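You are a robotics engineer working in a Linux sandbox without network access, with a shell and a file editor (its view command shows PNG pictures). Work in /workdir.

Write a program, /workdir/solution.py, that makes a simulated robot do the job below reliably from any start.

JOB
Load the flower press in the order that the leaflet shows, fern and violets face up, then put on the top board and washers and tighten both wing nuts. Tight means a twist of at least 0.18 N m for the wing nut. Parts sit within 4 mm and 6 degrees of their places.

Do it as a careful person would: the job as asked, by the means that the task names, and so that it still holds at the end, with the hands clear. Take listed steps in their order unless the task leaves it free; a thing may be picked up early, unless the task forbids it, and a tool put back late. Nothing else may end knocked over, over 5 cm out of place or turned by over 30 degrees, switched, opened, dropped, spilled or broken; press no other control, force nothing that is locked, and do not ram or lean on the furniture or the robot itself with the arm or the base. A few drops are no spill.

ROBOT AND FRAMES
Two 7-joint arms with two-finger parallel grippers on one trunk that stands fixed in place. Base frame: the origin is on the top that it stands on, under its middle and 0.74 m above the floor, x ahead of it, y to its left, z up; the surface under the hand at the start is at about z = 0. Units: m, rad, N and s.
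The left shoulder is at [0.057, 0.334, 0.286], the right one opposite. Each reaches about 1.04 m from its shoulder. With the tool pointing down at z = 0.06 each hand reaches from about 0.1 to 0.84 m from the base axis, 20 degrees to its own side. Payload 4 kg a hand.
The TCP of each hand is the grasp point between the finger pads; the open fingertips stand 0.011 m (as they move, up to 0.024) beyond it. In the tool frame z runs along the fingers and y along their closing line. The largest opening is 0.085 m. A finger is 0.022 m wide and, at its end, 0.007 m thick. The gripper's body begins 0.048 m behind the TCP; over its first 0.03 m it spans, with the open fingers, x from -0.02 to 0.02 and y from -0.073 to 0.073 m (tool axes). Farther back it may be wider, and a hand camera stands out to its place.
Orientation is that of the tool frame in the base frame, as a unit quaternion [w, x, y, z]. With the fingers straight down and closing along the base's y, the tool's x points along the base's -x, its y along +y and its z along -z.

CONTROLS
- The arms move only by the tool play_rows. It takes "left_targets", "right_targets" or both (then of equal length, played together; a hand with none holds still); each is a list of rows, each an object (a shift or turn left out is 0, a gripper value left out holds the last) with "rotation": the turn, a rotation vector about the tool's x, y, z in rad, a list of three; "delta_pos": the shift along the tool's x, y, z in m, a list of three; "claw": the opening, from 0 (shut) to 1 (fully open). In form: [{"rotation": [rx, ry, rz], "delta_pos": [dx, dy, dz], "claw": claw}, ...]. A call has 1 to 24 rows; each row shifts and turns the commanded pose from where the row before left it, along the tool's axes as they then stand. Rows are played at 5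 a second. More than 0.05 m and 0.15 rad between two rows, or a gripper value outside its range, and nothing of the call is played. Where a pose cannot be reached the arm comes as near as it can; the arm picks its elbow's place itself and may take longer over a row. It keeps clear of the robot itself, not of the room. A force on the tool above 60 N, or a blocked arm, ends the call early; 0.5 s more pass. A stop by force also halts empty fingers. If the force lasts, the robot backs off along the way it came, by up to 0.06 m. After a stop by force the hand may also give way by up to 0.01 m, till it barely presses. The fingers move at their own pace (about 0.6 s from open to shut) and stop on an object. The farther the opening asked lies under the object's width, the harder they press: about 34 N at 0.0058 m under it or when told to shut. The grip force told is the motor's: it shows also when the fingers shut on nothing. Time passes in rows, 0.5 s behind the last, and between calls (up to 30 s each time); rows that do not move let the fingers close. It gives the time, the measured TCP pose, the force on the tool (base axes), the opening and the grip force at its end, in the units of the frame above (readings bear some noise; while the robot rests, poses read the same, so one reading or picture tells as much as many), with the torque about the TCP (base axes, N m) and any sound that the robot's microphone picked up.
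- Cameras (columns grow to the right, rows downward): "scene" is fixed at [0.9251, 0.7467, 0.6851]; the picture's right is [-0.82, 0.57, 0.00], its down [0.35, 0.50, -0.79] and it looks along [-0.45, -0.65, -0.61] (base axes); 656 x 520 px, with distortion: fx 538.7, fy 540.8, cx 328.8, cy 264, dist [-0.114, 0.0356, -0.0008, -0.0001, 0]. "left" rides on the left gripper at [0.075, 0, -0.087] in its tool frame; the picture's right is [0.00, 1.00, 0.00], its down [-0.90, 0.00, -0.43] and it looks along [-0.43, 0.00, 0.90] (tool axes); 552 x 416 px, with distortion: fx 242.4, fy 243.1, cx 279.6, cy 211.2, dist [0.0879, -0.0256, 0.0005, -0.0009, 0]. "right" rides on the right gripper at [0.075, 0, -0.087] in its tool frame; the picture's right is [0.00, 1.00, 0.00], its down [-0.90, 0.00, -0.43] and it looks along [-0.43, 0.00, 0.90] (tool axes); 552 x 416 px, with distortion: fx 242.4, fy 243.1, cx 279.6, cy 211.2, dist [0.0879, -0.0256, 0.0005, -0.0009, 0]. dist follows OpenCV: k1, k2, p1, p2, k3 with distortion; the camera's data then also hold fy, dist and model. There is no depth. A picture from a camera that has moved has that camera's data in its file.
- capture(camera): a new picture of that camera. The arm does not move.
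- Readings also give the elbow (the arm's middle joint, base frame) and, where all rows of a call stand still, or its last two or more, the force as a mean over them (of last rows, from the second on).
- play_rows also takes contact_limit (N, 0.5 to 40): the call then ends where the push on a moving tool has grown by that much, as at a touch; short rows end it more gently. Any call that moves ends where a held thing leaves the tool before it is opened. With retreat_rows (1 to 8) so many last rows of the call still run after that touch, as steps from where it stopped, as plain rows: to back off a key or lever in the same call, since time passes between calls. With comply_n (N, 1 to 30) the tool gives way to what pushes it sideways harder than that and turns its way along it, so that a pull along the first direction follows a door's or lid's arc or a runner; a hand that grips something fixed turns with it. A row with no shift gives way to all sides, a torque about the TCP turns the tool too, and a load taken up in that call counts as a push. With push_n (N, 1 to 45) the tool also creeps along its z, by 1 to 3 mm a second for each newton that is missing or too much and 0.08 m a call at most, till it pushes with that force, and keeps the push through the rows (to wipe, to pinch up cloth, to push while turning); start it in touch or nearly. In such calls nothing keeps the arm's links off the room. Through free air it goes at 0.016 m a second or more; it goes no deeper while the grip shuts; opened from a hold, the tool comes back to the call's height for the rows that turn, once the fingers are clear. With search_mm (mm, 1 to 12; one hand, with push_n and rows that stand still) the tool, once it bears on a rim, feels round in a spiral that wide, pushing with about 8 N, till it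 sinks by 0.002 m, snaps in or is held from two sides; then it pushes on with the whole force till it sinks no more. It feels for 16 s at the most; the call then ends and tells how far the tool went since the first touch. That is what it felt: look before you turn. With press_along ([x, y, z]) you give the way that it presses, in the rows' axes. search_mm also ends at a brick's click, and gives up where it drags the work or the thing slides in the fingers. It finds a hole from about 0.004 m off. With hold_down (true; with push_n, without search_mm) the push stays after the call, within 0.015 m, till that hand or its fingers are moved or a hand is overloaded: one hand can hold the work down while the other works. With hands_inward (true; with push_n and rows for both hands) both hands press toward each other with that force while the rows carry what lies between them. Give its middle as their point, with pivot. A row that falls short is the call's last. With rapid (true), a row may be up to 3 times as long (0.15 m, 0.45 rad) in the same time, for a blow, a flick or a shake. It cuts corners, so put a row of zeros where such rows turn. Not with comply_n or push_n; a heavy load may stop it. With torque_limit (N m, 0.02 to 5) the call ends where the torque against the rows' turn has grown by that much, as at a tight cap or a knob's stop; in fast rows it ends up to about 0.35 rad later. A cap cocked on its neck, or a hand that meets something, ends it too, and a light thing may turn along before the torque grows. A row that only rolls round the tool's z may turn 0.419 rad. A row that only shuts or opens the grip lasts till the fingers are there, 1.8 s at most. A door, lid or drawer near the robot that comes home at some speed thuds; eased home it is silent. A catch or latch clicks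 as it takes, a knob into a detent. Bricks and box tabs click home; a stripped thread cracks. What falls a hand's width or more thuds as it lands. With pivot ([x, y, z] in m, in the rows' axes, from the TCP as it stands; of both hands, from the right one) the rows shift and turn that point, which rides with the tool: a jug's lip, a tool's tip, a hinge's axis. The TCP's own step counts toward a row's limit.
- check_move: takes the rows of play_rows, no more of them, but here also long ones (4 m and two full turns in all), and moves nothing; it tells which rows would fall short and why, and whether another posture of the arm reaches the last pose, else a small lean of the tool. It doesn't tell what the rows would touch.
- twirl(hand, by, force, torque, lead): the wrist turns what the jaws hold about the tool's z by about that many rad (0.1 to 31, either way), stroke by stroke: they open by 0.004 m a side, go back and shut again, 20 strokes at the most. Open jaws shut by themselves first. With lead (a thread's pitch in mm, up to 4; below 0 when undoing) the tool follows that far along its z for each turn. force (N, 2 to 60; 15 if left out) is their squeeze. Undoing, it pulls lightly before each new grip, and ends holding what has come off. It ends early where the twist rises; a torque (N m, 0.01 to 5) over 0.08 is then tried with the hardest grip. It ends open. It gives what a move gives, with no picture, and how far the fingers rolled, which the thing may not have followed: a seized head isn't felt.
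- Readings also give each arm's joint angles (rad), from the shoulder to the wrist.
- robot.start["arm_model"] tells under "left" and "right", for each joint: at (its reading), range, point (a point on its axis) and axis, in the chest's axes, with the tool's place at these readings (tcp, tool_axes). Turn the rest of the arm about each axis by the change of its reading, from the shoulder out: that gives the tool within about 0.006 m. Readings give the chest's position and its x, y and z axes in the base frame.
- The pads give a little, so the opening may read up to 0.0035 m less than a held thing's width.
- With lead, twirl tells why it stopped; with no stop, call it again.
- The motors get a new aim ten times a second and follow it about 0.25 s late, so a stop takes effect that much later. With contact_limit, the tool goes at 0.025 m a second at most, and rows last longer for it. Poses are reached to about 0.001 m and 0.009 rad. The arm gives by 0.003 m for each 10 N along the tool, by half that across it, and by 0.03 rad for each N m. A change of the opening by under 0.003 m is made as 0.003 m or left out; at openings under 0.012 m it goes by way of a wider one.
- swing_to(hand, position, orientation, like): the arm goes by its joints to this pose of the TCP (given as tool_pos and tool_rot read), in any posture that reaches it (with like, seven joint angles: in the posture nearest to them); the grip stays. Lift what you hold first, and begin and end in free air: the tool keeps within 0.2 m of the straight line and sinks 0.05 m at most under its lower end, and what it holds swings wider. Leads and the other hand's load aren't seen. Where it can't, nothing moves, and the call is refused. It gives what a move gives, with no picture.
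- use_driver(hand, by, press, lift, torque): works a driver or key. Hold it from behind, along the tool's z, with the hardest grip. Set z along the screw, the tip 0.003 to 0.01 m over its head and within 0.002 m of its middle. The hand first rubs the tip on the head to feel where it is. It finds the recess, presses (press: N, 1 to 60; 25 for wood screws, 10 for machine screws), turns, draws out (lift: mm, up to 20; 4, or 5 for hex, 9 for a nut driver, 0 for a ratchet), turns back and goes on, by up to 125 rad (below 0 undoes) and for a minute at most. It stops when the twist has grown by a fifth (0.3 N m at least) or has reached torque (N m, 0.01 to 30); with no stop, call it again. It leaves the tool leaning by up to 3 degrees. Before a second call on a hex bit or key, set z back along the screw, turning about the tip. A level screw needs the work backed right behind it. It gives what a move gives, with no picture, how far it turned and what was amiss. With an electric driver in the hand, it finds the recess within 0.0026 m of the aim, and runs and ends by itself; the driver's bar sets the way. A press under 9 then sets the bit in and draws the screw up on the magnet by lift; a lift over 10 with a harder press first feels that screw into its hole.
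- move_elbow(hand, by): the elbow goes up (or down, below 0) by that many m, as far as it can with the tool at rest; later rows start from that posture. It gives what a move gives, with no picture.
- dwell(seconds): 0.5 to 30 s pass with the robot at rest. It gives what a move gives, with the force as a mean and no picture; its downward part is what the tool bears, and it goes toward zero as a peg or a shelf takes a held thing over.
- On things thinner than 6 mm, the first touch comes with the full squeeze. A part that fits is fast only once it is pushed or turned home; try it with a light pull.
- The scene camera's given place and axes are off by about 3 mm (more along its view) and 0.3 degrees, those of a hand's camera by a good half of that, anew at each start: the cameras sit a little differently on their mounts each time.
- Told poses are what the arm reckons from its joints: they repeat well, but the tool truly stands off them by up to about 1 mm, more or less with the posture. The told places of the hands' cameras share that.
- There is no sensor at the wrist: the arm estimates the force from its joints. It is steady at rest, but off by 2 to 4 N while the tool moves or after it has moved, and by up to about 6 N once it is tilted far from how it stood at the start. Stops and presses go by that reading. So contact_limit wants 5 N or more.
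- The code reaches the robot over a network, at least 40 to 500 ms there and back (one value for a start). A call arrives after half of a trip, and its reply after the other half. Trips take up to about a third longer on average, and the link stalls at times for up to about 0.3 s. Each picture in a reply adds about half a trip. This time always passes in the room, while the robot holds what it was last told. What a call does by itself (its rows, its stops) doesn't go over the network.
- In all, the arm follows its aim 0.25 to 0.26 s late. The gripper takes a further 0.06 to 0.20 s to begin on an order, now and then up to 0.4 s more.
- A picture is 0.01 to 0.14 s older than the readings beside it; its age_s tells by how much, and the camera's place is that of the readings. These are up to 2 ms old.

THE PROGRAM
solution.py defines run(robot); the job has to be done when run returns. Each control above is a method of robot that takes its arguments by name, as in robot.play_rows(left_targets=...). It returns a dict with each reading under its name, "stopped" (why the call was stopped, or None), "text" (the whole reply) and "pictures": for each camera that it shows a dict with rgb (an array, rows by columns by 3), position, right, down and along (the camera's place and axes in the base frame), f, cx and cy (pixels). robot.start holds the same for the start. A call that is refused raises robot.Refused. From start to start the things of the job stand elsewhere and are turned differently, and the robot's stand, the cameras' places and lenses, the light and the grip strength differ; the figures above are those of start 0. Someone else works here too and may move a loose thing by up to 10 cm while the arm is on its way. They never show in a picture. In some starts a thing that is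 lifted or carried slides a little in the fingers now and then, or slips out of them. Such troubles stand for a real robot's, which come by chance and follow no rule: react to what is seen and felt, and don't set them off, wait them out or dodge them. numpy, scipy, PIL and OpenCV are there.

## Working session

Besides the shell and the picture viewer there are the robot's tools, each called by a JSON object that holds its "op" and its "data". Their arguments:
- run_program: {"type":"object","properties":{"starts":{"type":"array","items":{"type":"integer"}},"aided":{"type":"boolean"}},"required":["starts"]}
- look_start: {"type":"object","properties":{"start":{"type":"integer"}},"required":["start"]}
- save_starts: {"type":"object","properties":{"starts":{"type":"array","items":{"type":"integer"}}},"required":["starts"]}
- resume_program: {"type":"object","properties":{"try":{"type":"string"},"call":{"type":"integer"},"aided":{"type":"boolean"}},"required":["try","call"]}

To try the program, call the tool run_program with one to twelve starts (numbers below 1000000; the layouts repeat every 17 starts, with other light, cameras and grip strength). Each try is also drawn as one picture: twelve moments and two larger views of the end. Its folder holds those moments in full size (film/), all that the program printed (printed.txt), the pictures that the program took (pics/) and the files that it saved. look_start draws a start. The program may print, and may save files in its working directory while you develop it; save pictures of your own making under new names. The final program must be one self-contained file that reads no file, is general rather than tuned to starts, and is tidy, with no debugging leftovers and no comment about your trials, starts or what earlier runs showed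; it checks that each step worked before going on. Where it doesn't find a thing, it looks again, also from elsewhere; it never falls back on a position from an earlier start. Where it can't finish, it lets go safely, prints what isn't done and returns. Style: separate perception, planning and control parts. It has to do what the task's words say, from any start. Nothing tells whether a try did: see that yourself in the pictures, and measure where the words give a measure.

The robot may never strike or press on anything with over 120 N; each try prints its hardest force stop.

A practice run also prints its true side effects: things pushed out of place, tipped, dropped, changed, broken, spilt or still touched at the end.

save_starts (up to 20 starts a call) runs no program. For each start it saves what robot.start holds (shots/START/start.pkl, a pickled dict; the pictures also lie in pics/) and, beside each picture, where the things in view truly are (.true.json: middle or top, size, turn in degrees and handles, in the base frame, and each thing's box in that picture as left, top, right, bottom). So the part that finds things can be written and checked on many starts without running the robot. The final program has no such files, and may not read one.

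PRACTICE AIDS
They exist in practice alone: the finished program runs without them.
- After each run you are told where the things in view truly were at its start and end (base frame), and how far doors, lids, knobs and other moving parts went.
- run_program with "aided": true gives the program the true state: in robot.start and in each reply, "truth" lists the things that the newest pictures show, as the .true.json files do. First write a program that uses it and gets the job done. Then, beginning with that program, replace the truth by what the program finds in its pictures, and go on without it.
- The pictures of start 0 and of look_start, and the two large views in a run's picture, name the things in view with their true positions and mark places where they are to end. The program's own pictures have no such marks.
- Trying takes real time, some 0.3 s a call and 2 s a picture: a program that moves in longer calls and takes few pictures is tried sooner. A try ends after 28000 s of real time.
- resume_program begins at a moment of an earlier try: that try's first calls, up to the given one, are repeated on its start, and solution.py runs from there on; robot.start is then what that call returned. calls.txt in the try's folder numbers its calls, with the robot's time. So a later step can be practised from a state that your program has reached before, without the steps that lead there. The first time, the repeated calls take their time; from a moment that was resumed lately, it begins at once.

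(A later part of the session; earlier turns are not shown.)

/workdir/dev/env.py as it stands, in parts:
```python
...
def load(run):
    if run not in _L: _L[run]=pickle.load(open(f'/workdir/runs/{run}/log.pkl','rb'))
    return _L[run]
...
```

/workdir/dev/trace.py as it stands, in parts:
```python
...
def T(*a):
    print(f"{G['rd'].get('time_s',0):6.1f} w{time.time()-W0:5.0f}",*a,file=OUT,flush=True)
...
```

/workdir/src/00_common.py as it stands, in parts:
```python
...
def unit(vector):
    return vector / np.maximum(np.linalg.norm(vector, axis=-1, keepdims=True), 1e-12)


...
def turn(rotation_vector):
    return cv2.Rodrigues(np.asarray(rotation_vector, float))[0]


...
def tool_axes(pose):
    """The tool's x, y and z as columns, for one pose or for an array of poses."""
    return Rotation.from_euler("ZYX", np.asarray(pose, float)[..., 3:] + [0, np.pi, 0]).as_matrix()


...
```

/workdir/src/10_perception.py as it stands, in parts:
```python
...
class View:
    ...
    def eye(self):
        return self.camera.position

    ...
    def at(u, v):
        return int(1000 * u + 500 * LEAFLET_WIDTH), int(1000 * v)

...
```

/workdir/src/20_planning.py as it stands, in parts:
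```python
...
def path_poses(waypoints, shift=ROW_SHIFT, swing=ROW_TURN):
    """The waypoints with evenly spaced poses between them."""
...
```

```bash
cd /workdir && cut -c1-200 runs/029_start7/trace.txt | awk '$1>476 && $1<824' | grep -v "has_gone_on\|settle\|hold \| lift \|shut " | head -150
```

```text
 476.1 w  790 close_on right Grasp([436.3 125.9  40.8][-85.2  -9.4 -10.4] feel=False c0) -> None gap 0.054 F 35.3 J [-1.8 -1.1 -2.3  1.3 -0.6  1.1  1.1]
 480.1 w  807 begin  -> Opt(right [498. -31. 150.][-45.4   0.    0. ] c0) 
 480.1 w  808 watch_held right -> (V62,0.0076) <top board [-7.1 -0.1  6.4] y-0.1 t178.0 r2 s0.96> p1.9
 480.1 w  808 measure_press V62 -> True <press base [445.3  23.4  20. ] y44.9 t0.0 r0 s1.00>
 485.0 w  819 watch_held right -> (V63,0.0038) <top board [-10.9  -0.1   6.3] y-0.0 t177.8 r2 s1.00> p2.0
 490.2 w  840 lower right [452.9  30.8  56. ][-135.1    2.     0.1] -> 0.0001 err [-0.   0.1  0.1][0.3 0.2 0. ] F[-2.3, 0.1, 3.6]
 493.6 w  855 measure_press V64 -> True <press base [445.8  23.7  20. ] y44.9 t0.0 r0 s1.00>
 493.6 w  855 note_stacked V64 top board -> True 
 493.6 w  855 load_layer True top board -> None ======
 493.6 w  858     move_elbow None 
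 499.7 w  862 begin  -> Opt(right [ 259.1 -190.4  254.6][240.   11.5   0. ] c2) 
 499.7 w  864 brass_spots V65 -> (<washer [ 164.4 -227.3   11.2] y0.0 t0.0 r0 s1.00>,<wing nut [ 224.  -282.2    3.5] y0.0 t0.0 r0 s1.00>) 
 508.0 w  874 begin  -> Opt(left [666.9 251.  254.8][120.   25.2   0. ] c3) 
 508.0 w  876 brass_spots V66 -> (<washer [688.3 298.4  11.2] y0.0 t0.0 r0 s1.00>,<wing nut [727.5 370.4   3.5] y0.0 t0.0 r0 s0.73>) 
 508.0 w  876 @call 348 put_on_stud washer
 511.8 w  880 begin  -> Opt(left [653.3 359.   97. ][120.   0.   0.] c0) 
 511.8 w  881 brass_spots V67 0.0120 -> (<washer [688.2 296.9  11.2] y0.0 t0.0 r0 s1.00>,<wing nut [729.8 368.1   3.5] y0.0 t0.0 r0 s0.99>) 
 513.7 w  884 measure_brass left <washer [688.3 298.4  11.2] y0.0 t0.0 r0 s1.00> [688.3 298.4  92. ][120.   0.   0.] -> <washer [688.  297.   14.2] y-0.0 t0.0 r0 s0.90> 
 518.6 w  890 lower left [688.  297.   33.8][120.   0.  -0.] -> -0.0001 err [ 0.5  0.2 -0.1][ 0.  -0.1 -0.1] F[-0.5, -1.2, 1.4]
 521.8 w  896 close_on left Grasp([688.  297.   33.8][120.   0.  -0.] feel=False c0) -> None gap 0.017 F 34.6 J [ 0.1  1.   0.1  1.1 -0.1  1.   1.1]
 528.0 w  911 begin  -> Opt(left [445.8  23.7 115. ][-135.1    0.     0. ] c0) 
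 528.0 w  913 watch_held left -> (V69,0.0001) <washer [-0.2 -0.  19.7] y180.0 t180.0 r0 s0.97> p-0.1
 528.0 w  913 measure_press V69 -> True <press base [445.7  23.1  20. ] y44.7 t0.0 r0 s1.00>
 530.7 w  921 watch_held left -> (V70,0.0001) <washer [-0.1 -0.  19.7] y-180.0 t180.0 r0 s0.94> p-0.1
 530.7 w  921 pinpoint_stud V70 0 False -> <stud [394.9 -28.4  64. ] y44.7 t0.0 r0 s0.75> <press base [446.1  22.3  20. ] y44.7 t0.0 r0 s1.00>
 532.3 w  925 watch_held left -> (V71,0.0001) <washer [-0.2 -0.  19.6] y-180.0 t179.4 r0 s0.95> p-0.1
 535.8 w  938 lower left [395.1 -28.2  73.3][-135.3   -0.1   -0.1] -> -0.0001 err [ 0.1 -0.2 -0.1][-0.   0.1 -0. ] F[0.5, -0.9, 0.9]
 535.8 w  942 watch_held left -> (V72,0.0005) <washer [ 0.2 -0.  19.9] y-180.0 t179.1 r0 s0.77> p-0.1
 539.7 w  953 seen_on_stud (V73) washer 0 -> <washer [395.8 -28.6  49.7] y44.7 t0.0 r0 s0.76> 
 539.7 w  953 put_on_stud False washer -> None ======
 539.7 w  953 @call 374 put_on_stud washer
 544.2 w  957 begin  -> Opt(left [ 129.4 -166.7   97. ][120.   0.   0.] c0) 
 544.2 w  959 brass_spots V74 0.0120 -> (<washer [ 166.7 -228.1   11.2] y0.0 t0.0 r0 s1.00>) 
 548.3 w  963 !! measure_brass left <washer [ 164.4 -227.3   11.2] y0.0 t0.0 r0 s1.00> [ 164.4 -227.3   92. ][120.   0.   0.] Trouble the left arm was stopped: it fell short
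 548.3 w  963 !! put_on_stud False washer Trouble the left arm was stopped: it fell short
 549.5 w  966     move_elbow None 
 554.6 w  970 begin  -> Opt(left [446.1  22.3 115. ][224.7   0.    0. ] c0) 
 554.6 w  972 measure_press V75 -> False <press base [446.1  22.3  20. ] y44.7 t0.0 r0 s1.00>
 565.8 w  986 begin  -> Opt(left [446.1  63.  287.4][270.   11.5   0. ] c2) 
 565.8 w  988 search_press  -> None 
 568.8 w  991 begin  -> Opt(left [445.  25. 115.][225.   0.   0.] c0) 
 568.8 w  992 measure_press V78 -> True <press base [446.5  22.7  20. ] y44.9 t0.0 r0 s1.00>
 568.8 w  992 seen_on_stud (V78) washer 1 -> None 
 568.8 w  992 brass_spots V78 -> () 
 568.8 w  994    check: left hand would fall short: row 10 (row 10: the arm would meet the other arm; short by 0.037 m and 0.122 rad; no clear posture reaches the last pose from here; it does with the
 568.8 w  994    check: left hand would fall short: row 11 (row 11: the arm would meet the other arm; short by 0.036 m and 0.14 rad; no clear posture reaches the last pose from here; it does with the 
 568.8 w  995    check: left hand would fall short: row 10, 11 (row 10: the arm would meet the other arm; short by 0.01 m and 0.052 rad; no clear posture reaches the last pose from here; it does with 
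 568.8 w  996    check: left hand would fall short: row 11 (row 11: the arm would meet the other arm; short by 0.044 m and 0.105 rad; no clear posture reaches the last pose from here; it does with the
 568.8 w  996    check: left hand would fall short: row 12 (row 12: the arm would meet the other arm; short by 0.037 m and 0.087 rad; no clear posture reaches the last pose from here; it does with the
 568.8 w  997    check: left hand would fall short: row 13 (row 13: the arm would meet the other arm; short by 0.036 m and 0.07 rad; no clear posture reaches the last pose from here; it does with the 
 568.8 w  998    check: left hand would fall short: row 12 (row 12: the arm would meet the other arm; short by 0.018 m and 0.07 rad; no clear posture reaches the last pose from here; it does with the 
 568.8 w  998    check: left hand would fall short: row 12 (row 12: the arm would meet the other arm; short by 0.021 m and 0.122 rad; no clear posture reaches the last pose from here; it does with the
 568.8 w  999    check: left hand would fall short: row 12 (row 12: the arm would meet the other arm; short by 0.024 m and 0.07 rad; no clear posture reaches the last pose from here; it does with the 
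 568.8 w  999    check: left hand would fall short: row 12 (row 12: the arm would meet the other arm; short by 0.017 m and 0.052 rad; no clear posture reaches the last pose from here; it does with the
 568.8 w 1000    check: left hand would fall short: row 13 (row 13: the arm would meet the other arm; short by 0.018 m and 0.087 rad; no clear posture reaches the last pose from here; it does with the
 568.8 w 1001    check: left hand would fall short: row 14 (row 14: the arm would meet the other arm; short by 0.017 m and 0.035 rad; no clear posture reaches the last pose from here; it does with the
 575.8 w 1004 begin  -> Opt(left [ 196.1 -212.6   97. ][165.   0.   0.] c4) 
 575.8 w 1005 brass_spots V79 0.0120 -> (<wing nut [ 224.9 -284.7    3.5] y0.0 t0.0 r0 s1.00>,<washer [ 165.9 -228.    11.2] y0.0 t0.0 r0 s0.96>) 
 579.2 w 1009 !! measure_brass left <wing nut [ 224.  -282.2    3.5] y0.0 t0.0 r0 s1.00> [ 224.  -282.2   92. ][165.   0.   0.] Trouble the left arm was stopped: it fell short
 579.2 w 1009 !! put_on_stud True washer Trouble the left arm was stopped: it fell short
 581.4 w 1017     move_elbow None 
 587.4 w 1020 begin  -> Opt(left [446.5  22.7 115. ][224.9   0.    0. ] c0) 
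 587.4 w 1021 measure_press V80 -> True <press base [446.2  23.   20. ] y44.8 t0.0 r0 s1.00>
 587.4 w 1021 seen_on_stud (V80) washer 1 -> None 
 587.4 w 1022 brass_spots V80 -> () 
 591.4 w 1026 begin  -> Opt(left [678.  320.9  97. ][225.   0.   0.] c0) 
 591.4 w 1027 brass_spots V81 0.0120 -> (<wing nut [731.3 371.8   3.5] y0.0 t0.0 r0 s0.97>) 
 593.3 w 1031 measure_brass left <wing nut [727.5 370.4   3.5] y0.0 t0.0 r0 s0.73> [727.5 370.4  92. ][225.   0.   0.] -> <wing nut [725.  365.    7.2] y141.0 t91.1 r5 s0.86> 
 597.9 w 1037 brass_spots V -> (<wing nut [ 230.6 -285.     3.5] y0.0 t0.0 r0 s1.00>,<washer [742.8 367.4  11.2] y0.0 t0.0 r0 s1.00>) 
 605.4 w 1045 begin  -> Opt(left [ 230.6 -215.    97. ][90.  0.  0.] c0) 
 605.4 w 1046 brass_spots V84 0.0120 -> (<wing nut [ 224.9 -282.9    3.5] y0.0 t0.0 r0 s1.00>,<washer [ 165.6 -227.1   11.2] y0.0 t0.0 r0 s1.00>) 
 607.7 w 1049 measure_brass left <wing nut [ 230.6 -285.     3.5] y0.0 t0.0 r0 s1.00> [ 230.6 -285.    92. ][90.  0.  0.] -> <wing nut [ 225.  -282.5    6. ] y-43.2 t0.0 r0 s0.80> 
 607.7 w 1051     move_elbow None 
 613.9 w 1056 begin  -> Opt(left [ 234.9 -222.9  288.8][120.   25.2   0. ] c3) 
 613.9 w 1058 brass_spots V86 -> (<washer [ 226.1 -284.2   11.2] y0.0 t0.0 r0 s1.00>,<washer [ 166.4 -227.8   11.2] y0.0 t0.0 r0 s1.00>) 
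 613.9 w 1062     move_elbow None 
 620.8 w 1065 begin  -> Opt(left [ 116.9 -178.3   97. ][135.   0.   0.] c0) 
 620.8 w 1066 brass_spots V87 0.0120 -> (<washer [ 166.9 -228.2   11.2] y0.0 t0.0 r0 s1.00>) 
 622.6 w 1068 !! measure_brass left <washer [ 166.4 -227.8   11.2] y0.0 t0.0 r0 s1.00> [ 166.4 -227.8   92. ][135.   0.   0.] Trouble the left arm was stopped: it fell short
 622.6 w 1068 !! put_on_stud True washer Trouble the left arm was stopped: it fell short
 627.2 w 1073 begin  -> Opt(left [446.2  23.  115. ][224.8   0.    0. ] c0) 
 627.2 w 1074 measure_press V88 -> True <press base [446.4  22.8  20. ] y44.9 t0.0 r0 s1.00>
 627.2 w 1074 seen_on_stud (V88) washer 1 -> None 
 627.2 w 1075 brass_spots V88 -> () 
 632.4 w 1082 brass_spots V -> (<wing nut [ 230.6 -284.8    3.5] y0.0 t0.0 r0 s1.00>,<washer [743.5 367.3  11.2] y0.0 t0.0 r0 s1.00>) 
 639.2 w 1090 begin  -> Opt(right [ 152.7 -223.9  288.8][300.   25.2   0. ] c3) 
 639.2 w 1091 brass_spots V90 -> (<washer [ 166.1 -226.6   11.2] y0.0 t0.0 r0 s1.00>,<wing nut [ 225.7 -282.1    3.5] y0.0 t0.0 r0 s1.00>) 
 653.7 w 1107 begin  -> Opt(left [ 184.2 -159.    97. ][75.  0.  0.] c0) 
 653.7 w 1108 brass_spots V91 0.0120 -> (<wing nut [ 226.7 -284.7    3.5] y0.0 t0.0 r0 s1.00>,<washer [ 166.6 -228.    11.2] y0.0 t0.0 r0 s1.00>) 
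 655.6 w 1111 measure_brass left <washer [ 166.1 -226.6   11.2] y0.0 t0.0 r0 s1.00> [ 166.1 -226.6   92. ][75.  0.  0.] -> <washer [ 166.7 -228.    14.2] y-0.0 t0.0 r0 s0.91> 
 662.5 w 1119 lower left [ 166.7 -228.    33.8][75.  0. -0.] -> -0.0003 err [-0.3  0.5 -0.3][ 0.5 -0.3  0. ] F[0.0, -1.1, 0.3]
 665.9 w 1126 close_on left Grasp([ 166.7 -228.    33.8][75.  0. -0.] feel=False c0) -> None gap 0.017 F 35.7 J [ 1.1  1.  -0.6  1.4  0.7  1.  -0. ]
 670.4 w 1137 begin  -> Opt(left [446.4  22.8 115. ][44.9  0.   0. ] c0) 
 670.4 w 1139 watch_held left -> (V93,0.0015) <washer [-0.9 -0.1 18.8] y180.0 t180.0 r0 s0.90> p-0.2
 670.4 w 1139 measure_press V93 -> True <press base [445.4  21.7  20. ] y44.9 t0.0 r0 s1.00>
 672.4 w 1144 watch_held left -> (V94,0.0003) <washer [-0.6 -0.  19. ] y-180.0 t179.0 r0 s0.93> p-0.2
 672.4 w 1144 pinpoint_stud V94 1 False -> <stud [495.6  72.4  64. ] y44.9 t0.0 r0 s0.87> <press base [444.5  21.6  20. ] y44.9 t0.0 r0 s1.00>
 673.9 w 1148 watch_held left -> (V95,0.0003) <washer [-0.8 -0.  18.9] y-180.0 t179.0 r0 s0.86> p-0.2
 678.3 w 1162 lower left [494.9  71.8  72.5][44.9 -0.3  0. ] -> 0.0087 err [-0.   0.9  8.7][-0.3 -0.  -0.1] F[0.7, -1.2, 2.8]
 679.7 w 1172 lower left [494.9  71.8  72.5][44.9 -0.3  0. ] -> 0.0088 err [0.3 0.1 8.8][-0.3  0.   0. ] F[0.8, -1.3, 0.8]
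 679.7 w 1175 watch_held left -> (V96,0.0005) <washer [-1.2  0.3 18.6] y-180.0 t178.8 r0 s0.89> p-0.3
 679.7 w 1175 note_miss left -> None <washer [-0.4  0.3 17.5] y-180.0 t178.8 r0 s0.89>
 682.2 w 1186 watch_held left -> (V97,0.0003) <washer [-0.3 -0.  17.6] y-180.0 t178.9 r0 s0.85> p-0.2
 685.7 w 1204 lower left [495.3  72.2  71.3][44.9 -0.3  0. ] -> 0.0014 err [0.5 0.5 1.4][ 0.2  0.1 -0.1] F[0.8, 0.7, 2.9]
 685.7 w 1211 watch_held left -> (V98,0.0002) <washer [-0.4 -0.1 17.5] y-180.0 t179.0 r0 s0.77> p-0.2
 690.4 w 1298 seen_on_stud (V99) washer 1 -> <washer [496.1  73.3  48.6] y44.9 t0.0 r0 s0.74> 
 690.4 w 1298 put_on_stud True washer -> None ======
 690.4 w 1298 @call 486 put_on_stud wing nut
 695.1 w 1303 begin  -> Opt(left [662.8 389.7  92. ][165.   0.   0.] c0) 
 695.1 w 1304 brass_spots V100 0.0070 -> (<wing nut [731.6 370.5  -1.5] y0.0 t0.0 r0 s0.99>) 
 697.0 w 1306 measure_brass left <wing nut [725.  365.    7.2] y141.0 t91.1 r5 s0.86> [730.4 371.6  87. ][165.   0.   0.] -> <wing nut [724.9 364.2   7.7] y142.1 t94.4 r-3 s0.92> 
 700.1 w 1310 begin  -> Opt(left [671.5 416.9  92.5][-218.1    3.     0. ] c0) 
 700.1 w 1311 brass_spots V102 0.0071 -> (<wing nut [731.4 370.3  -1.4] y0.0 t0.0 r0 s1.00>) 
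 702.8 w 1315 measure_brass left <wing nut [724.9 364.2   7.7] y142.1 t94.4 r-3 s0.92> [726.7 373.6  91.2][-218.1    3.     0. ] -> <wing nut [724.7 364.4   7.2] y141.4 t91.3 r-6 s0.92> 
 711.0 w 1325 lower left [728.5 372.2  26.2][-218.7    5.7    0. ] -> -0.0001 err [-0.   0.4 -0.1][ 0.  -0.   0.1] F[0.4, -2.2, 1.0]
 714.6 w 1331 close_on left Grasp([728.5 372.2  26.2][-218.7    5.7    0. ] feel=False c0) -> None gap 0.0166 F 36.1 J [-0.3  1.1 -0.5  1.   0.4  1.   0.6]
 724.0 w 1359 begin  -> Opt(left [400.4  27.5 109.8][-0.   0.  44.2] c16) 
 729.0 w 1370 begin  -> Opt(right [400.  -50.2 158.8][ 90.  -45.8   0. ] c0) 
 729.0 w 1372 watch_held left -> (V104,0.0010) <wing nut [ 0.1  9.5 18.8] y180.0 t90.0 r-0 s0.91> p135.3
 737.6 w 1388 take_over right [400.    0.7 109.8][ 89.8 -46.   -0.1] 0.0360 -> None 
 742.3 w 1396 hand_over left -> right 
 751.4 w 1411 begin  -> Opt(right [444.5  21.6 115. ][-135.1    0.     0. ] c0) 
 751.4 w 1412 watch_held right -> (V105,0.0011) <wing nut [-0.8  0.4 27.3] y-89.9 t179.3 r-0 s0.89> p0.0
 751.4 w 1412 measure_press V105 -> True <press base [445.6  23.6  20. ] y45.1 t0.0 r0 s1.00>
 754.2 w 1417 watch_held right -> (V106,0.0005) <wing nut [-0.4  0.4 27.6] y-89.9 t178.9 r-0 s0.88> p0.0
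 754.2 w 1417 pinpoint_stud V106 0 True -> <washer [395.2 -27.4  48.2] y45.1 t0.0 r0 s0.90> <press base [446.1  23.6  20. ] y45.1 t0.0 r0 s1.00>
 755.7 w 1420 watch_held right -> (V107,0.0007) <wing nut [-0.7  0.9 27.3] y-89.9 t179.1 r-0 s0.89> p0.0
 761.1 w 1431 lower right [395.1 -26.3  82.3][-134.8    0.    -0. ] -> 0.0074 err [-0.1 -0.6  7.4][ 0.4  0.2 -0.2] F[-1.1, -0.7, -0.1]
 762.5 w 1437 lower right [395.1 -26.3  82.3][-134.8    0.    -0. ] -> 0.0075 err [ 0.3 -0.3  7.5][-0.1 -0.   0.3] F[-2.3, 0.4, -0.5]
 762.5 w 1439 watch_held right -> (V108,0.0004) <wing nut [-1.   0.8 27.1] y-89.9 t179.5 r-0 s0.88> p0.0
 762.5 w 1439 note_miss right -> None <wing nut [-0.7  0.8 26.6] y-89.9 t179.5 r-0 s0.88>
 765.0 w 1443 watch_held right -> (V109,0.0003) <wing nut [-0.6  1.1 26.6] y-89.9 t179.2 r-0 s0.87> p0.0
 770.2 w 1456 lower right [394.8 -26.2  81.6][-134.8    0.    -0. ] -> 0.0071 err [ 0.8 -0.1  7.1][-0.1 -0.1  0.1] F[-0.5, 0.7, -2.7]
 771.6 w 1467 lower right [394.8 -26.2  81.6][-134.8    0.    -0. ] -> 0.0023 err [-0.6 -0.5  2.3][ 0.2  0.  -0.1] F[-2.6, -3.0, 1.8]
 771.6 w 1470 watch_held right -> (V110,0.0002) <wing nut [-0.4  1.  26.7] y-89.9 t180.0 r-0 s0.84> p0.0
 771.6 w 1470 stud_in_bore V110 <wing nut [394.6 -27.7  57.4] y135.4 t0.0 r0 s0.84> -> True 
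 775.9 w 1480 seen_on_stud (V111) wing nut 0 -> <wing nut [393.1 -27.6  55. ] y141.3 t0.0 r0 s0.69> 
 775.9 w 1480 put_on_stud False wing nut -> None ======
 775.9 w 1480 @call 547 put_on_stud wing nut
 779.2 w 1483 begin  -> Opt(right [ 184.7 -293.3  119.3][195.  -20.1   0. ] c14) 
 779.2 w 1484 brass_spots V112 0.0145 -> (<wing nut [ 224.7 -281.4    6. ] y0.0 t0.0 r0 s0.99>) 
 781.9 w 1488 measure_brass right <wing nut [ 225.  -282.5    6. ] y-43.2 t0.0 r0 s0.80> [ 246.6 -276.7   90.6][195.  -20.1   0. ] -> <wing nut [ 224.2 -280.7    6. ] y138.4 t0.0 r0 s0.82> 
 795.1 w 1503 begin  -> Opt(left [ 270.6 -228.3  104.4][48.4  0.   0. ] c0) 
 795.1 w 1504 brass_spots V114 0.0145 -> (<wing nut [ 224.5 -282.5    6. ] y0.0 t0.0 r0 s1.00>) 
 797.1 w 1507 measure_brass left <wing nut [ 224.2 -280.7    6. ] y138.4 t0.0 r0 s0.82> [ 224.2 -280.7   99.4][48.4  0.   0. ] -> <wing nut [ 225.1 -282.2    6. ] y-43.5 t0.0 r0 s0.82> 
 802.3 w 1513 lower left [ 225.1 -282.2   34.4][46.5  0.   0. ] -> -0.0002 err [ 0.1 -0.3 -0.2][-0.1  0.  -0. ] F[0.3, -0.9, 1.9]
 805.9 w 1518 close_on left Grasp([ 225.1 -282.2   34.4][46.5  0.   0. ] feel=False c0) -> None gap 0.0359 F 34.6 J [ 1.   1.2 -0.8  1.   0.8  1.2  0.6]
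 811.0 w 1526 begin  -> Opt(left [446.1  23.6 115. ][45.  0.  0.] c0) 
 811.0 w 1527 watch_held left -> (V116,0.0007) <wing nut [ 0.4  0.1 28.6] y-90.1 t179.2 r0 s0.95> p0.0
 811.0 w 1528 measure_press V116 -> True <press base [444.9  22.4  20. ] y44.6 t0.0 r0 s1.00>
```

```bash
cd /workdir && cat > dev/chk2.py <<'E'
exec(open('/workdir/dev/env.py').read())
L=load('029_start7')
for i in (74,78,79,84,85,87,91,92,114,115):
    rd=L[i][2]
    print(i,L[i][0]); 
    for a in ('left','right'): print('   ',a,np.array(rd[a+'_tool_pos'])*1000,'elb',np.array(rd[a+'_elbow'])*1000,np.array(rd[a+'_joint angles']))
st=pickle.load(open('shots/7/start.pkl','rb')); print(st['arm_model']['left']); print(st['chest position'])
E
python3 dev/chk2.py; grep -n "check:" runs/029_start7/trace.txt | head -3; cat dev/truth.py; cut -c1-200 runs/029_start1/trace.txt | awk '$1>330 && $1<392' | grep -v "hold \| lift \|shut " | tail -22
```

```text
74 left
    left [ 130.4 -166.7   96.7] elb [ 83.   66.1 613. ] [ 1.5   0.68  0.12  1.61 -0.09  0.86 -0.31]
    right [ 322.1 -606.   361.9] elb [ 251.9 -298.1  658.9] [-3.04 -0.47 -1.65  1.48 -0.46  1.62  1.06]
78 left
    left [444.6  25.8 114.4] elb [352.  279.9 584.9] [ 0.2   0.79 -0.81  1.61  0.64  1.02 -1.98]
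    right [ 322.1 -606.1  361.9] elb [ 252.  -299.2  659. ] [-3.04 -0.47 -1.65  1.48 -0.46  1.62  1.06]
79 left
    left [ 195.8 -211.4   95.4] elb [294.1  65.1 514.1] [ 0.87  1.01 -0.95  1.35  0.83  1.2  -1.63]
    right [ 322.  -606.1  361.9] elb [ 252.1 -298.   658.9] [-3.04 -0.47 -1.65  1.48 -0.46  1.61  1.06]
84 left
    left [ 233.7 -213.8   96.8] elb [297.9  72.  518. ] [ 0.85  1.   -0.88  1.3   0.77  1.2  -0.2 ]
    right [ 322.1 -606.   361.8] elb [ 253.1 -298.1  659. ] [-3.04 -0.47 -1.65  1.48 -0.46  1.62  1.06]
85 left
    left [ 230.7 -284.5   91.6] elb [289.1  20.  454.9] [ 0.96  1.17 -1.    0.97  0.91  1.38 -0.18]
    right [ 322.  -606.   361.9] elb [ 252.  -298.   659.2] [-3.04 -0.47 -1.65  1.48 -0.46  1.61  1.06]
87 left
    left [ 117.6 -177.6   97.8] elb [195.   68.2 587. ] [ 1.12  0.78 -0.58  1.55  0.5   0.95 -1.07]
    right [ 322.1 -606.   361.8] elb [ 253.  -297.9  659. ] [-3.04 -0.47 -1.65  1.48 -0.46  1.62  1.06]
91 left
    left [ 184.  -159.5   98.4] elb [250.   95.9 579. ] [ 0.91  0.81 -0.71  1.58  0.6   0.98  0.03]
    right [ 321.5 -606.4  361.4] elb [  99.1 -385.1  701.1] [-0.87  0.16 -0.07  1.51  0.01  1.47  1.15]
92 left
    left [ 166.3 -225.8   91.1] elb [235.  46. 543.] [ 1.04  0.92 -0.68  1.33  0.6   1.09  0.04]
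    right [ 321.5 -606.3  361.4] elb [  99.1 -385.1  701.1] [-0.87  0.16 -0.07  1.51  0.01  1.47  1.15]
114 left
    left [ 272.5 -227.2  102.5] elb [311.  71. 503.] [ 0.82  1.04 -0.89  1.18  0.78  1.26  0.61]
    right [ 322.8 -607.   360.9] elb [ 128.  -360.9  699.9] [-0.35  0.17  0.58  1.52 -0.09  1.48  0.17]
115 left
    left [ 225.6 -280.1   99. ] elb [271.   22.1 480. ] [ 0.99  1.1  -0.86  0.99  0.77  1.33  0.59]
    right [ 322.7 -607.   360.9] elb [ 128.  -360.9  699.9] [-0.35  0.17  0.58  1.52 -0.09  1.48  0.17]
{'at': [-0.11188, 0.318, -0.66323, 1.70152, 0.21066, 1.19415, 2.53684], 'range': [[-3.05433, 3.05433], [-2.19911, 2.19911], [-3.05433, 3.05433], [0.03491, 2.53073], [-3.05433, 3.05433], [-2.04204, 2.04204], [-3.05433, 3.05433]], 'point': [[0.06, 0.33, -0.1283], [0.0594, 0.3353, 0.0], [0.1241, 0.349, 0.1999], [0.1863, 0.351, 0.4009], [0.3426, 0.2354, 0.3255], [0.4236, 0.1793, 0.2865], [0.4236, 0.1795, 0.119]], 'axis': [[0.0, 0.0, -1.0], [-0.1117, 0.9937, 0.0], [0.3107, 0.0349, 0.9499], [0.4931, 0.8484, -0.1925], [0.7652, -0.5283, -0.368], [0.5688, 0.8225, 0.0019], [0.0009, 0.0017, -1.0]], 'slides': [False, False, False, False, False, False, False], 'tcp': [0.4238, 0.1797, -0.023], 'tool_axes': [[-1.0, 0.0003, -0.0009], [0.0003, 1.0, 0.0017], [0.0009, 0.0017, -1.0]]}
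[0.0001, -0.0001, 0.2857]
265: 568.8 w  994    check: left hand would fall short: row 10 (row 10: the arm would meet the other arm; short by 0.037 m and 0.122 rad; no clear posture reaches the last pose from here; it does with the tool turned by [-0.244,
266: 568.8 w  994    check: left hand would fall short: row 11 (row 11: the arm would meet the other arm; short by 0.036 m and 0.14 rad; no clear posture reaches the last pose from here; it does with the tool turned by [-0.244, 
267: 568.8 w  995    check: left hand would fall short: row 10, 11 (row 10: the arm would meet the other arm; short by 0.01 m and 0.052 rad; no clear posture reaches the last pose from here; it does with the tool turned by [-0.2
import json,glob,numpy as np
def truth(s):
    T={}
    for g in sorted(glob.glob(f'/workdir/shots/{s}/pics/*.true.json')):
        for t in json.load(open(g))['things']: T[(t['name'],tuple(t['centre']))]=t
    return list(T.values())
 354.4 w  586 @call 261 put_on_stud washer
 361.6 w  593 begin  -> Opt(right [ 342.5 -429.5   97. ][195.   0.   0.] c0) 
 361.6 w  594 brass_spots V48 0.0120 -> (<washer [ 410.4 -410.6   11.2] y0.0 t0.0 r0 s1.00>) 
 363.4 w  597 measure_brass right <washer [ 410.1 -411.4   11.2] y0.0 t0.0 r0 s1.00> [ 410.1 -411.4   92. ][195.   0.   0.] -> <washer [ 410.6 -410.4   14.2] y0.0 t0.0 r0 s0.87> 
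 366.9 w  601 settle right [ 410.6 -410.4   55.8][-165.    0.   -0.] -> None err [-0.1  0.  -0.9][ 0.1  0.1 -0.2]
 368.6 w  603 lower right [ 410.6 -410.4   33.8][-165.    0.   -0.] -> -0.0004 err [-0.1  0.  -0.4][-0.1  0.1 -0.2] F[0.8, 3.0, 0.1]
 371.6 w  610 close_on right Grasp([ 410.6 -410.4   33.8][-165.    0.   -0.] feel=False c0) -> None gap 0.0164 F 21.6 J [-0.1  0.6  0.2  2.2 -0.2  0.4  0.7]
 376.0 w  621 begin  -> Opt(right [449.4 -20.2 115. ][-90.   0.   0.] c0) 
 376.0 w  623 watch_held right -> (V50,0.0005) <washer [-0.3  0.1 19. ] y180.0 t179.3 r-0 s0.97> p0.1
 376.0 w  623 measure_press V50 -> True <press base [450.7 -17.9  20. ] y89.9 t0.0 r0 s1.00>
 377.7 w  628 watch_held right -> (V51,0.0001) <washer [-0.4 -0.  19. ] y-180.0 t179.0 r-0 s0.94> p0.1
 377.7 w  628 pinpoint_stud V51 0 False -> <stud [451.5 -90.   64. ] y89.9 t0.0 r0 s0.87> <press base [451.5 -18.   20. ] y89.9 t0.0 r0 s1.00>
 379.0 w  632 watch_held right -> (V52,0.0001) <washer [-0.4  0.  19. ] y180.0 t178.7 r-0 s0.95> p0.1
 382.1 w  638 settle right [451.3 -89.7  88. ][-90.1   0.1  -0.2] -> None err [ 0.  -0.6  0.1][ 0.1 -0.2 -0. ]
 384.0 w  646 lower right [451.3 -89.7  73. ][-90.1   0.1  -0.2] -> 0.0002 err [0.2 0.1 0.2][ 0.1 -0.2 -0. ] F[-1.0, 1.9, 0.6]
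 384.0 w  647 watch_held right -> (V53,0.0003) <washer [-0.1  0.1 19.2] y-180.0 t178.5 r-0 s0.77> p0.1
 384.0 w  647 has_gone_on right 0.0002 -> True 
 387.5 w  654 seen_on_stud (V54) washer 0 -> <washer [451.7 -89.6  48.8] y89.9 t0.0 r0 s0.71> 
 387.5 w  654 put_on_stud False washer -> None ======
 387.5 w  654 @call 291 put_on_stud wing nut
 391.4 w  658 begin  -> Opt(right [ 420.2 -416.5   97. ][180.   0.   0.] c0) 
 391.4 w  659 brass_spots V55 0.0120 -> (<wing nut [ 490.8 -415.9    3.5] y0.0 t0.0 r0 s1.00>) 
```

```bash
cd /workdir && ls runs/029_start7 && head -12 runs/029_start7/calls.txt | cut -c1-300; cut -c1-200 runs/029_start1/trace.txt | awk '$1>325 && $1<355' | grep -v "hold \| lift \|shut " | tail -18; python3 - <<'E'
import pickle
st=pickle.load(open('/workdir/shots/7/start.pkl','rb')); print(st['arm_model']['right']); print([k for k in st])
E
```

```text
calls.txt
film
film.png
log.pkl
pics
printed.txt
solution.py
states.pkl
trace.txt
1 1.3 s play_rows
2 2.5 s play_rows
3 2.8 s check_move
4 7.9 s play_rows
5 8.2 s check_move
6 13.3 s play_rows
7 13.6 s capture
8 16.2 s check_move
9 21.4 s play_rows
10 21.6 s capture
11 22.1 s check_move
12 28.2 s play_rows
 328.5 w  521 measure_brass left <washer [425.9 357.   14.2] y-0.0 t0.0 r0 s0.87> [425.9 357.   98.8][180.   0.  -0.] -> <washer [423.5 354.5  14.2] y-0.0 t0.0 r0 s0.88> 
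 331.2 w  524 settle left [423.5 354.5  55.8][180.   0.  -0.] -> None err [ 0.2  0.2 -0. ][-0.2 -0.1 -0.1]
 332.9 w  526 lower left [423.5 354.5  33.8][180.   0.  -0.] -> -0.0000 err [ 0.3  0.2 -0. ][-0.2 -0.1 -0.1] F[-0.3, -0.7, 0.7]
 336.2 w  532 close_on left Grasp([423.5 354.5  33.8][180.   0.  -0.] feel=False c0) -> None gap 0.0179 F 23.0 J [ 0.2  0.6  0.4  2.1 -0.5  0.5  0.5]
 340.9 w  543 begin  -> Opt(left [450.6 -19.  115. ][89.9  0.   0. ] c0) 
 340.9 w  545 watch_held left -> (V43,0.0004) <washer [-0.7  0.1 19.6] y180.0 t179.0 r-0 s0.92> p0.0
 340.9 w  545 measure_press V43 -> True <press base [449.4 -20.1  20. ] y90.0 t0.0 r0 s0.91>
 342.7 w  549 watch_held left -> (V44,0.0003) <washer [-0.5 -0.2 19.7] y180.0 t178.5 r0 s0.92> p0.0
 342.7 w  549 pinpoint_stud V44 1 False -> <stud [449.4  51.8  64. ] y90.0 t0.0 r0 s0.89> <press base [449.4 -20.2  20. ] y90.0 t0.0 r0 s0.91>
 344.0 w  553 watch_held left -> (V45,0.0006) <washer [-1.  -0.  19.4] y180.0 t178.4 r0 s0.90> p0.0
 347.0 w  558 settle left [449.5  50.8  88.4][90.   0.  -0.1] -> None err [-0.1 -1.  -0.8][ 0.  -0.1  0. ]
 349.4 w  569 lower left [449.5  50.8  72.9][90.   0.  -0.1] -> 0.0036 err [-0.1 -1.   3.6][0.  0.1 0.2] F[-2.9, 0.1, 6.8]
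 350.6 w  575 lower left [449.5  50.8  72.9][90.   0.  -0.1] -> 0.0034 err [-0.  -1.   3.4][0.  0.2 0.1] F[-5.1, 0.6, 11.6]
 350.6 w  576 watch_held left -> (V46,0.0030) <washer [-3.4  0.1 17.7] y180.0 t178.2 r0 s0.74> p0.0
 350.6 w  576 has_gone_on left 0.0034 -> True 
 354.4 w  586 seen_on_stud (V47) washer 1 -> <washer [449.4  54.   56.2] y90.0 t0.0 r0 s0.73> 
 354.4 w  586 put_on_stud False washer -> None ======
 354.4 w  586 @call 261 put_on_stud washer
{'at': [-0.30369, 0.34086, -0.94457, 1.59558, 0.28117, 1.34809, 2.46545], 'range': [[-3.05433, 3.05433], [-2.19911, 2.19911], [-3.05433, 3.05433], [0.03491, 2.53073], [-3.05433, 3.05433], [-2.04204, 2.04204], [-3.05433, 3.05433]], 'point': [[0.06, -0.33, -0.1283], [0.0584, -0.3351, 0.0], [0.1236, -0.3622, 0.1983], [0.1872, -0.3783, 0.3983], [0.3423, -0.246, 0.3544], [0.4228, -0.1813, 0.3311], [0.4229, -0.1809, 0.1637]], 'axis': [[0.0, 0.0, 1.0], [0.2991, 0.9542, 0.0], [-0.3189, 0.1, -0.9425], [-0.5534, 0.7877, 0.2708], [-0.7613, -0.6102, 0.2192], [-0.6254, 0.7803, 0.0001], [-0.0013, -0.0012, 1.0]], 'slides': [False, False, False, False, False, False, False], 'tcp': [0.4231, -0.1808, 0.0216], 'tool_axes': [[-1.0, 0.0004, -0.0013], [0.0004, 1.0, 0.0012], [0.0013, 0.0012, -1.0]]}
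['stopped', 'text', 'time_s', 'left_tool_pos', 'left_tool_rot', 'left_wrist_force', 'left_wrist_torque', 'left_finger_gap', 'left_finger_force', 'left_joint angles', 'left_elbow', 'right_tool_pos', 'right_tool_rot', 'right_wrist_force', 'right_wrist_torque', 'right_finger_gap', 'right_finger_force', 'right_joint angles', 'right_elbow', 'chest position', 'chest axes', 'pictures', 'arm_model']
```

```bash
cd /workdir && cat > dev/kin.py <<'E'
class Kin:
    def __init__(s,m):
        s.at=np.array(m['at']); s.P=np.array(m['point'])+[0,0,0.2857]; s.A=unit(np.array(m['axis'])); s.tcp=np.array(m['tcp'])+[0,0,0.2857]
        s.R=Rotation.from_matrix(np.array(m['tool_axes']).T).as_matrix(); s.lim=np.array(m['range'])
    def fk(s,q):
        R=np.eye(3); t=np.zeros(3); P=[];A=[]
        for i in range(7):
            P.append(R@s.P[i]+t); A.append(R@s.A[i])
            r=turn(s.A[i]*(q[i]-s.at[i])); t=t+R@(s.P[i]-r@s.P[i]); R=R@r
        return R@s.tcp+t,R@s.R,np.array(P),np.array(A)
    def ik(s,q,p,R,n=6,W=np.ones(7)):
        q=q.copy()
        for _ in range(n):
            x,r,P,A=s.fk(q); e=np.r_[p-x,cv2.Rodrigues(R@r.T)[0].ravel()]
            if np.abs(e).max()<1e-4: break
            J=np.vstack([np.cross(A,x-P).T,A.T]); w=W.copy()
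            for _ in range(3):
                d=w*(J.T@np.linalg.solve((J*w)@J.T+2e-5*np.eye(6),e)); d*=min(1,0.25/np.abs(d).max())
                out=(q+d<s.lim[:,0])|(q+d>s.lim[:,1])
                if not out.any(): break
                w[out]=0
            q=np.clip(q+d,s.lim[:,0],s.lim[:,1])
        return q
E
cat > dev/chk3.py <<'E'
exec(open('/workdir/dev/env.py').read()); exec(open('/workdir/dev/kin.py').read())
st=pickle.load(open('shots/7/start.pkl','rb')); K=Kin(st['arm_model']['right']); L=load('029_start7')
for i in (122,123,124): print(np.array(L[i][2]['right_joint angles']), K.fk(np.array(L[i][2]['right_joint angles']))[0]*1000, L[i][2]['right_tool_pos'], K.fk(np.array(L[i][2]['right_joint angles']))[2][3],L[i][2]['right_elbow'])
def go(q,a,b):
    for p in path_poses([a,b],0.01,0.05): q=K.ik(q,p[:3],tool_axes(p))
    return q
P=lambda x,y,z,yaw: np.array([x/1000,y/1000,z/1000,np.radians(yaw),0,0])
q=go(np.array(L[122][2]['right_joint angles']),P(393.6,-98.1,154,270),P(393.6,-28,149,270)); print(q)
q=np.array(L[123][2]['right_joint angles'])
ps=[P(393.6,-28,149,270),P(393.8,-27.2,118.5,141.3),P(393.8,-27.2,78,141.3),P(393.8,-27.2,78,135)]+[P(393.8,-27.2,78,315),P(393.8,-27.2,78,135)]*3
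for a,b in zip(ps,ps[1:]): q=go(q,a,b); print(q)
E
python3 dev/chk3.py
```

```text
[ 0.47  0.42 -0.18  1.87  0.09  0.86  0.88] [394.21 -99.64 154.78] [0.3944, -0.0992, 0.1551] [ 0.22 -0.26  0.67] [0.2159, -0.2571, 0.6701]
[ 0.61  0.52 -0.18  1.73  0.12  0.91  0.73] [394.41 -29.41 149.66] [0.3948, -0.029, 0.1496] [ 0.23 -0.22  0.65] [0.2321, -0.215, 0.6519]
[ 1.22  0.42  0.5   1.91 -0.26  0.87 -0.58] [322.28 -29.31 154.57] [0.3235, -0.0295, 0.1547] [ 0.13 -0.17  0.67] [0.1272, -0.1672, 0.6678]
[ 0.61  0.52 -0.17  1.73  0.11  0.9   0.74]
[ 1.01  0.57  0.41  1.78 -0.3   0.85 -1.14]
[ 0.99  0.64  0.38  1.82 -0.34  0.74 -1.1 ]
[ 1.01  0.65  0.41  1.82 -0.36  0.75 -1.19]
[ 0.43  0.68 -0.46  1.8   0.42  0.76  1.25]
[ 1.01  0.65  0.41  1.82 -0.36  0.75 -1.19]
[ 0.43  0.68 -0.46  1.8   0.42  0.76  1.25]
[ 1.01  0.65  0.41  1.82 -0.36  0.75 -1.19]
[ 0.43  0.68 -0.46  1.8   0.42  0.76  1.25]
[ 1.01  0.65  0.41  1.82 -0.36  0.75 -1.19]
```

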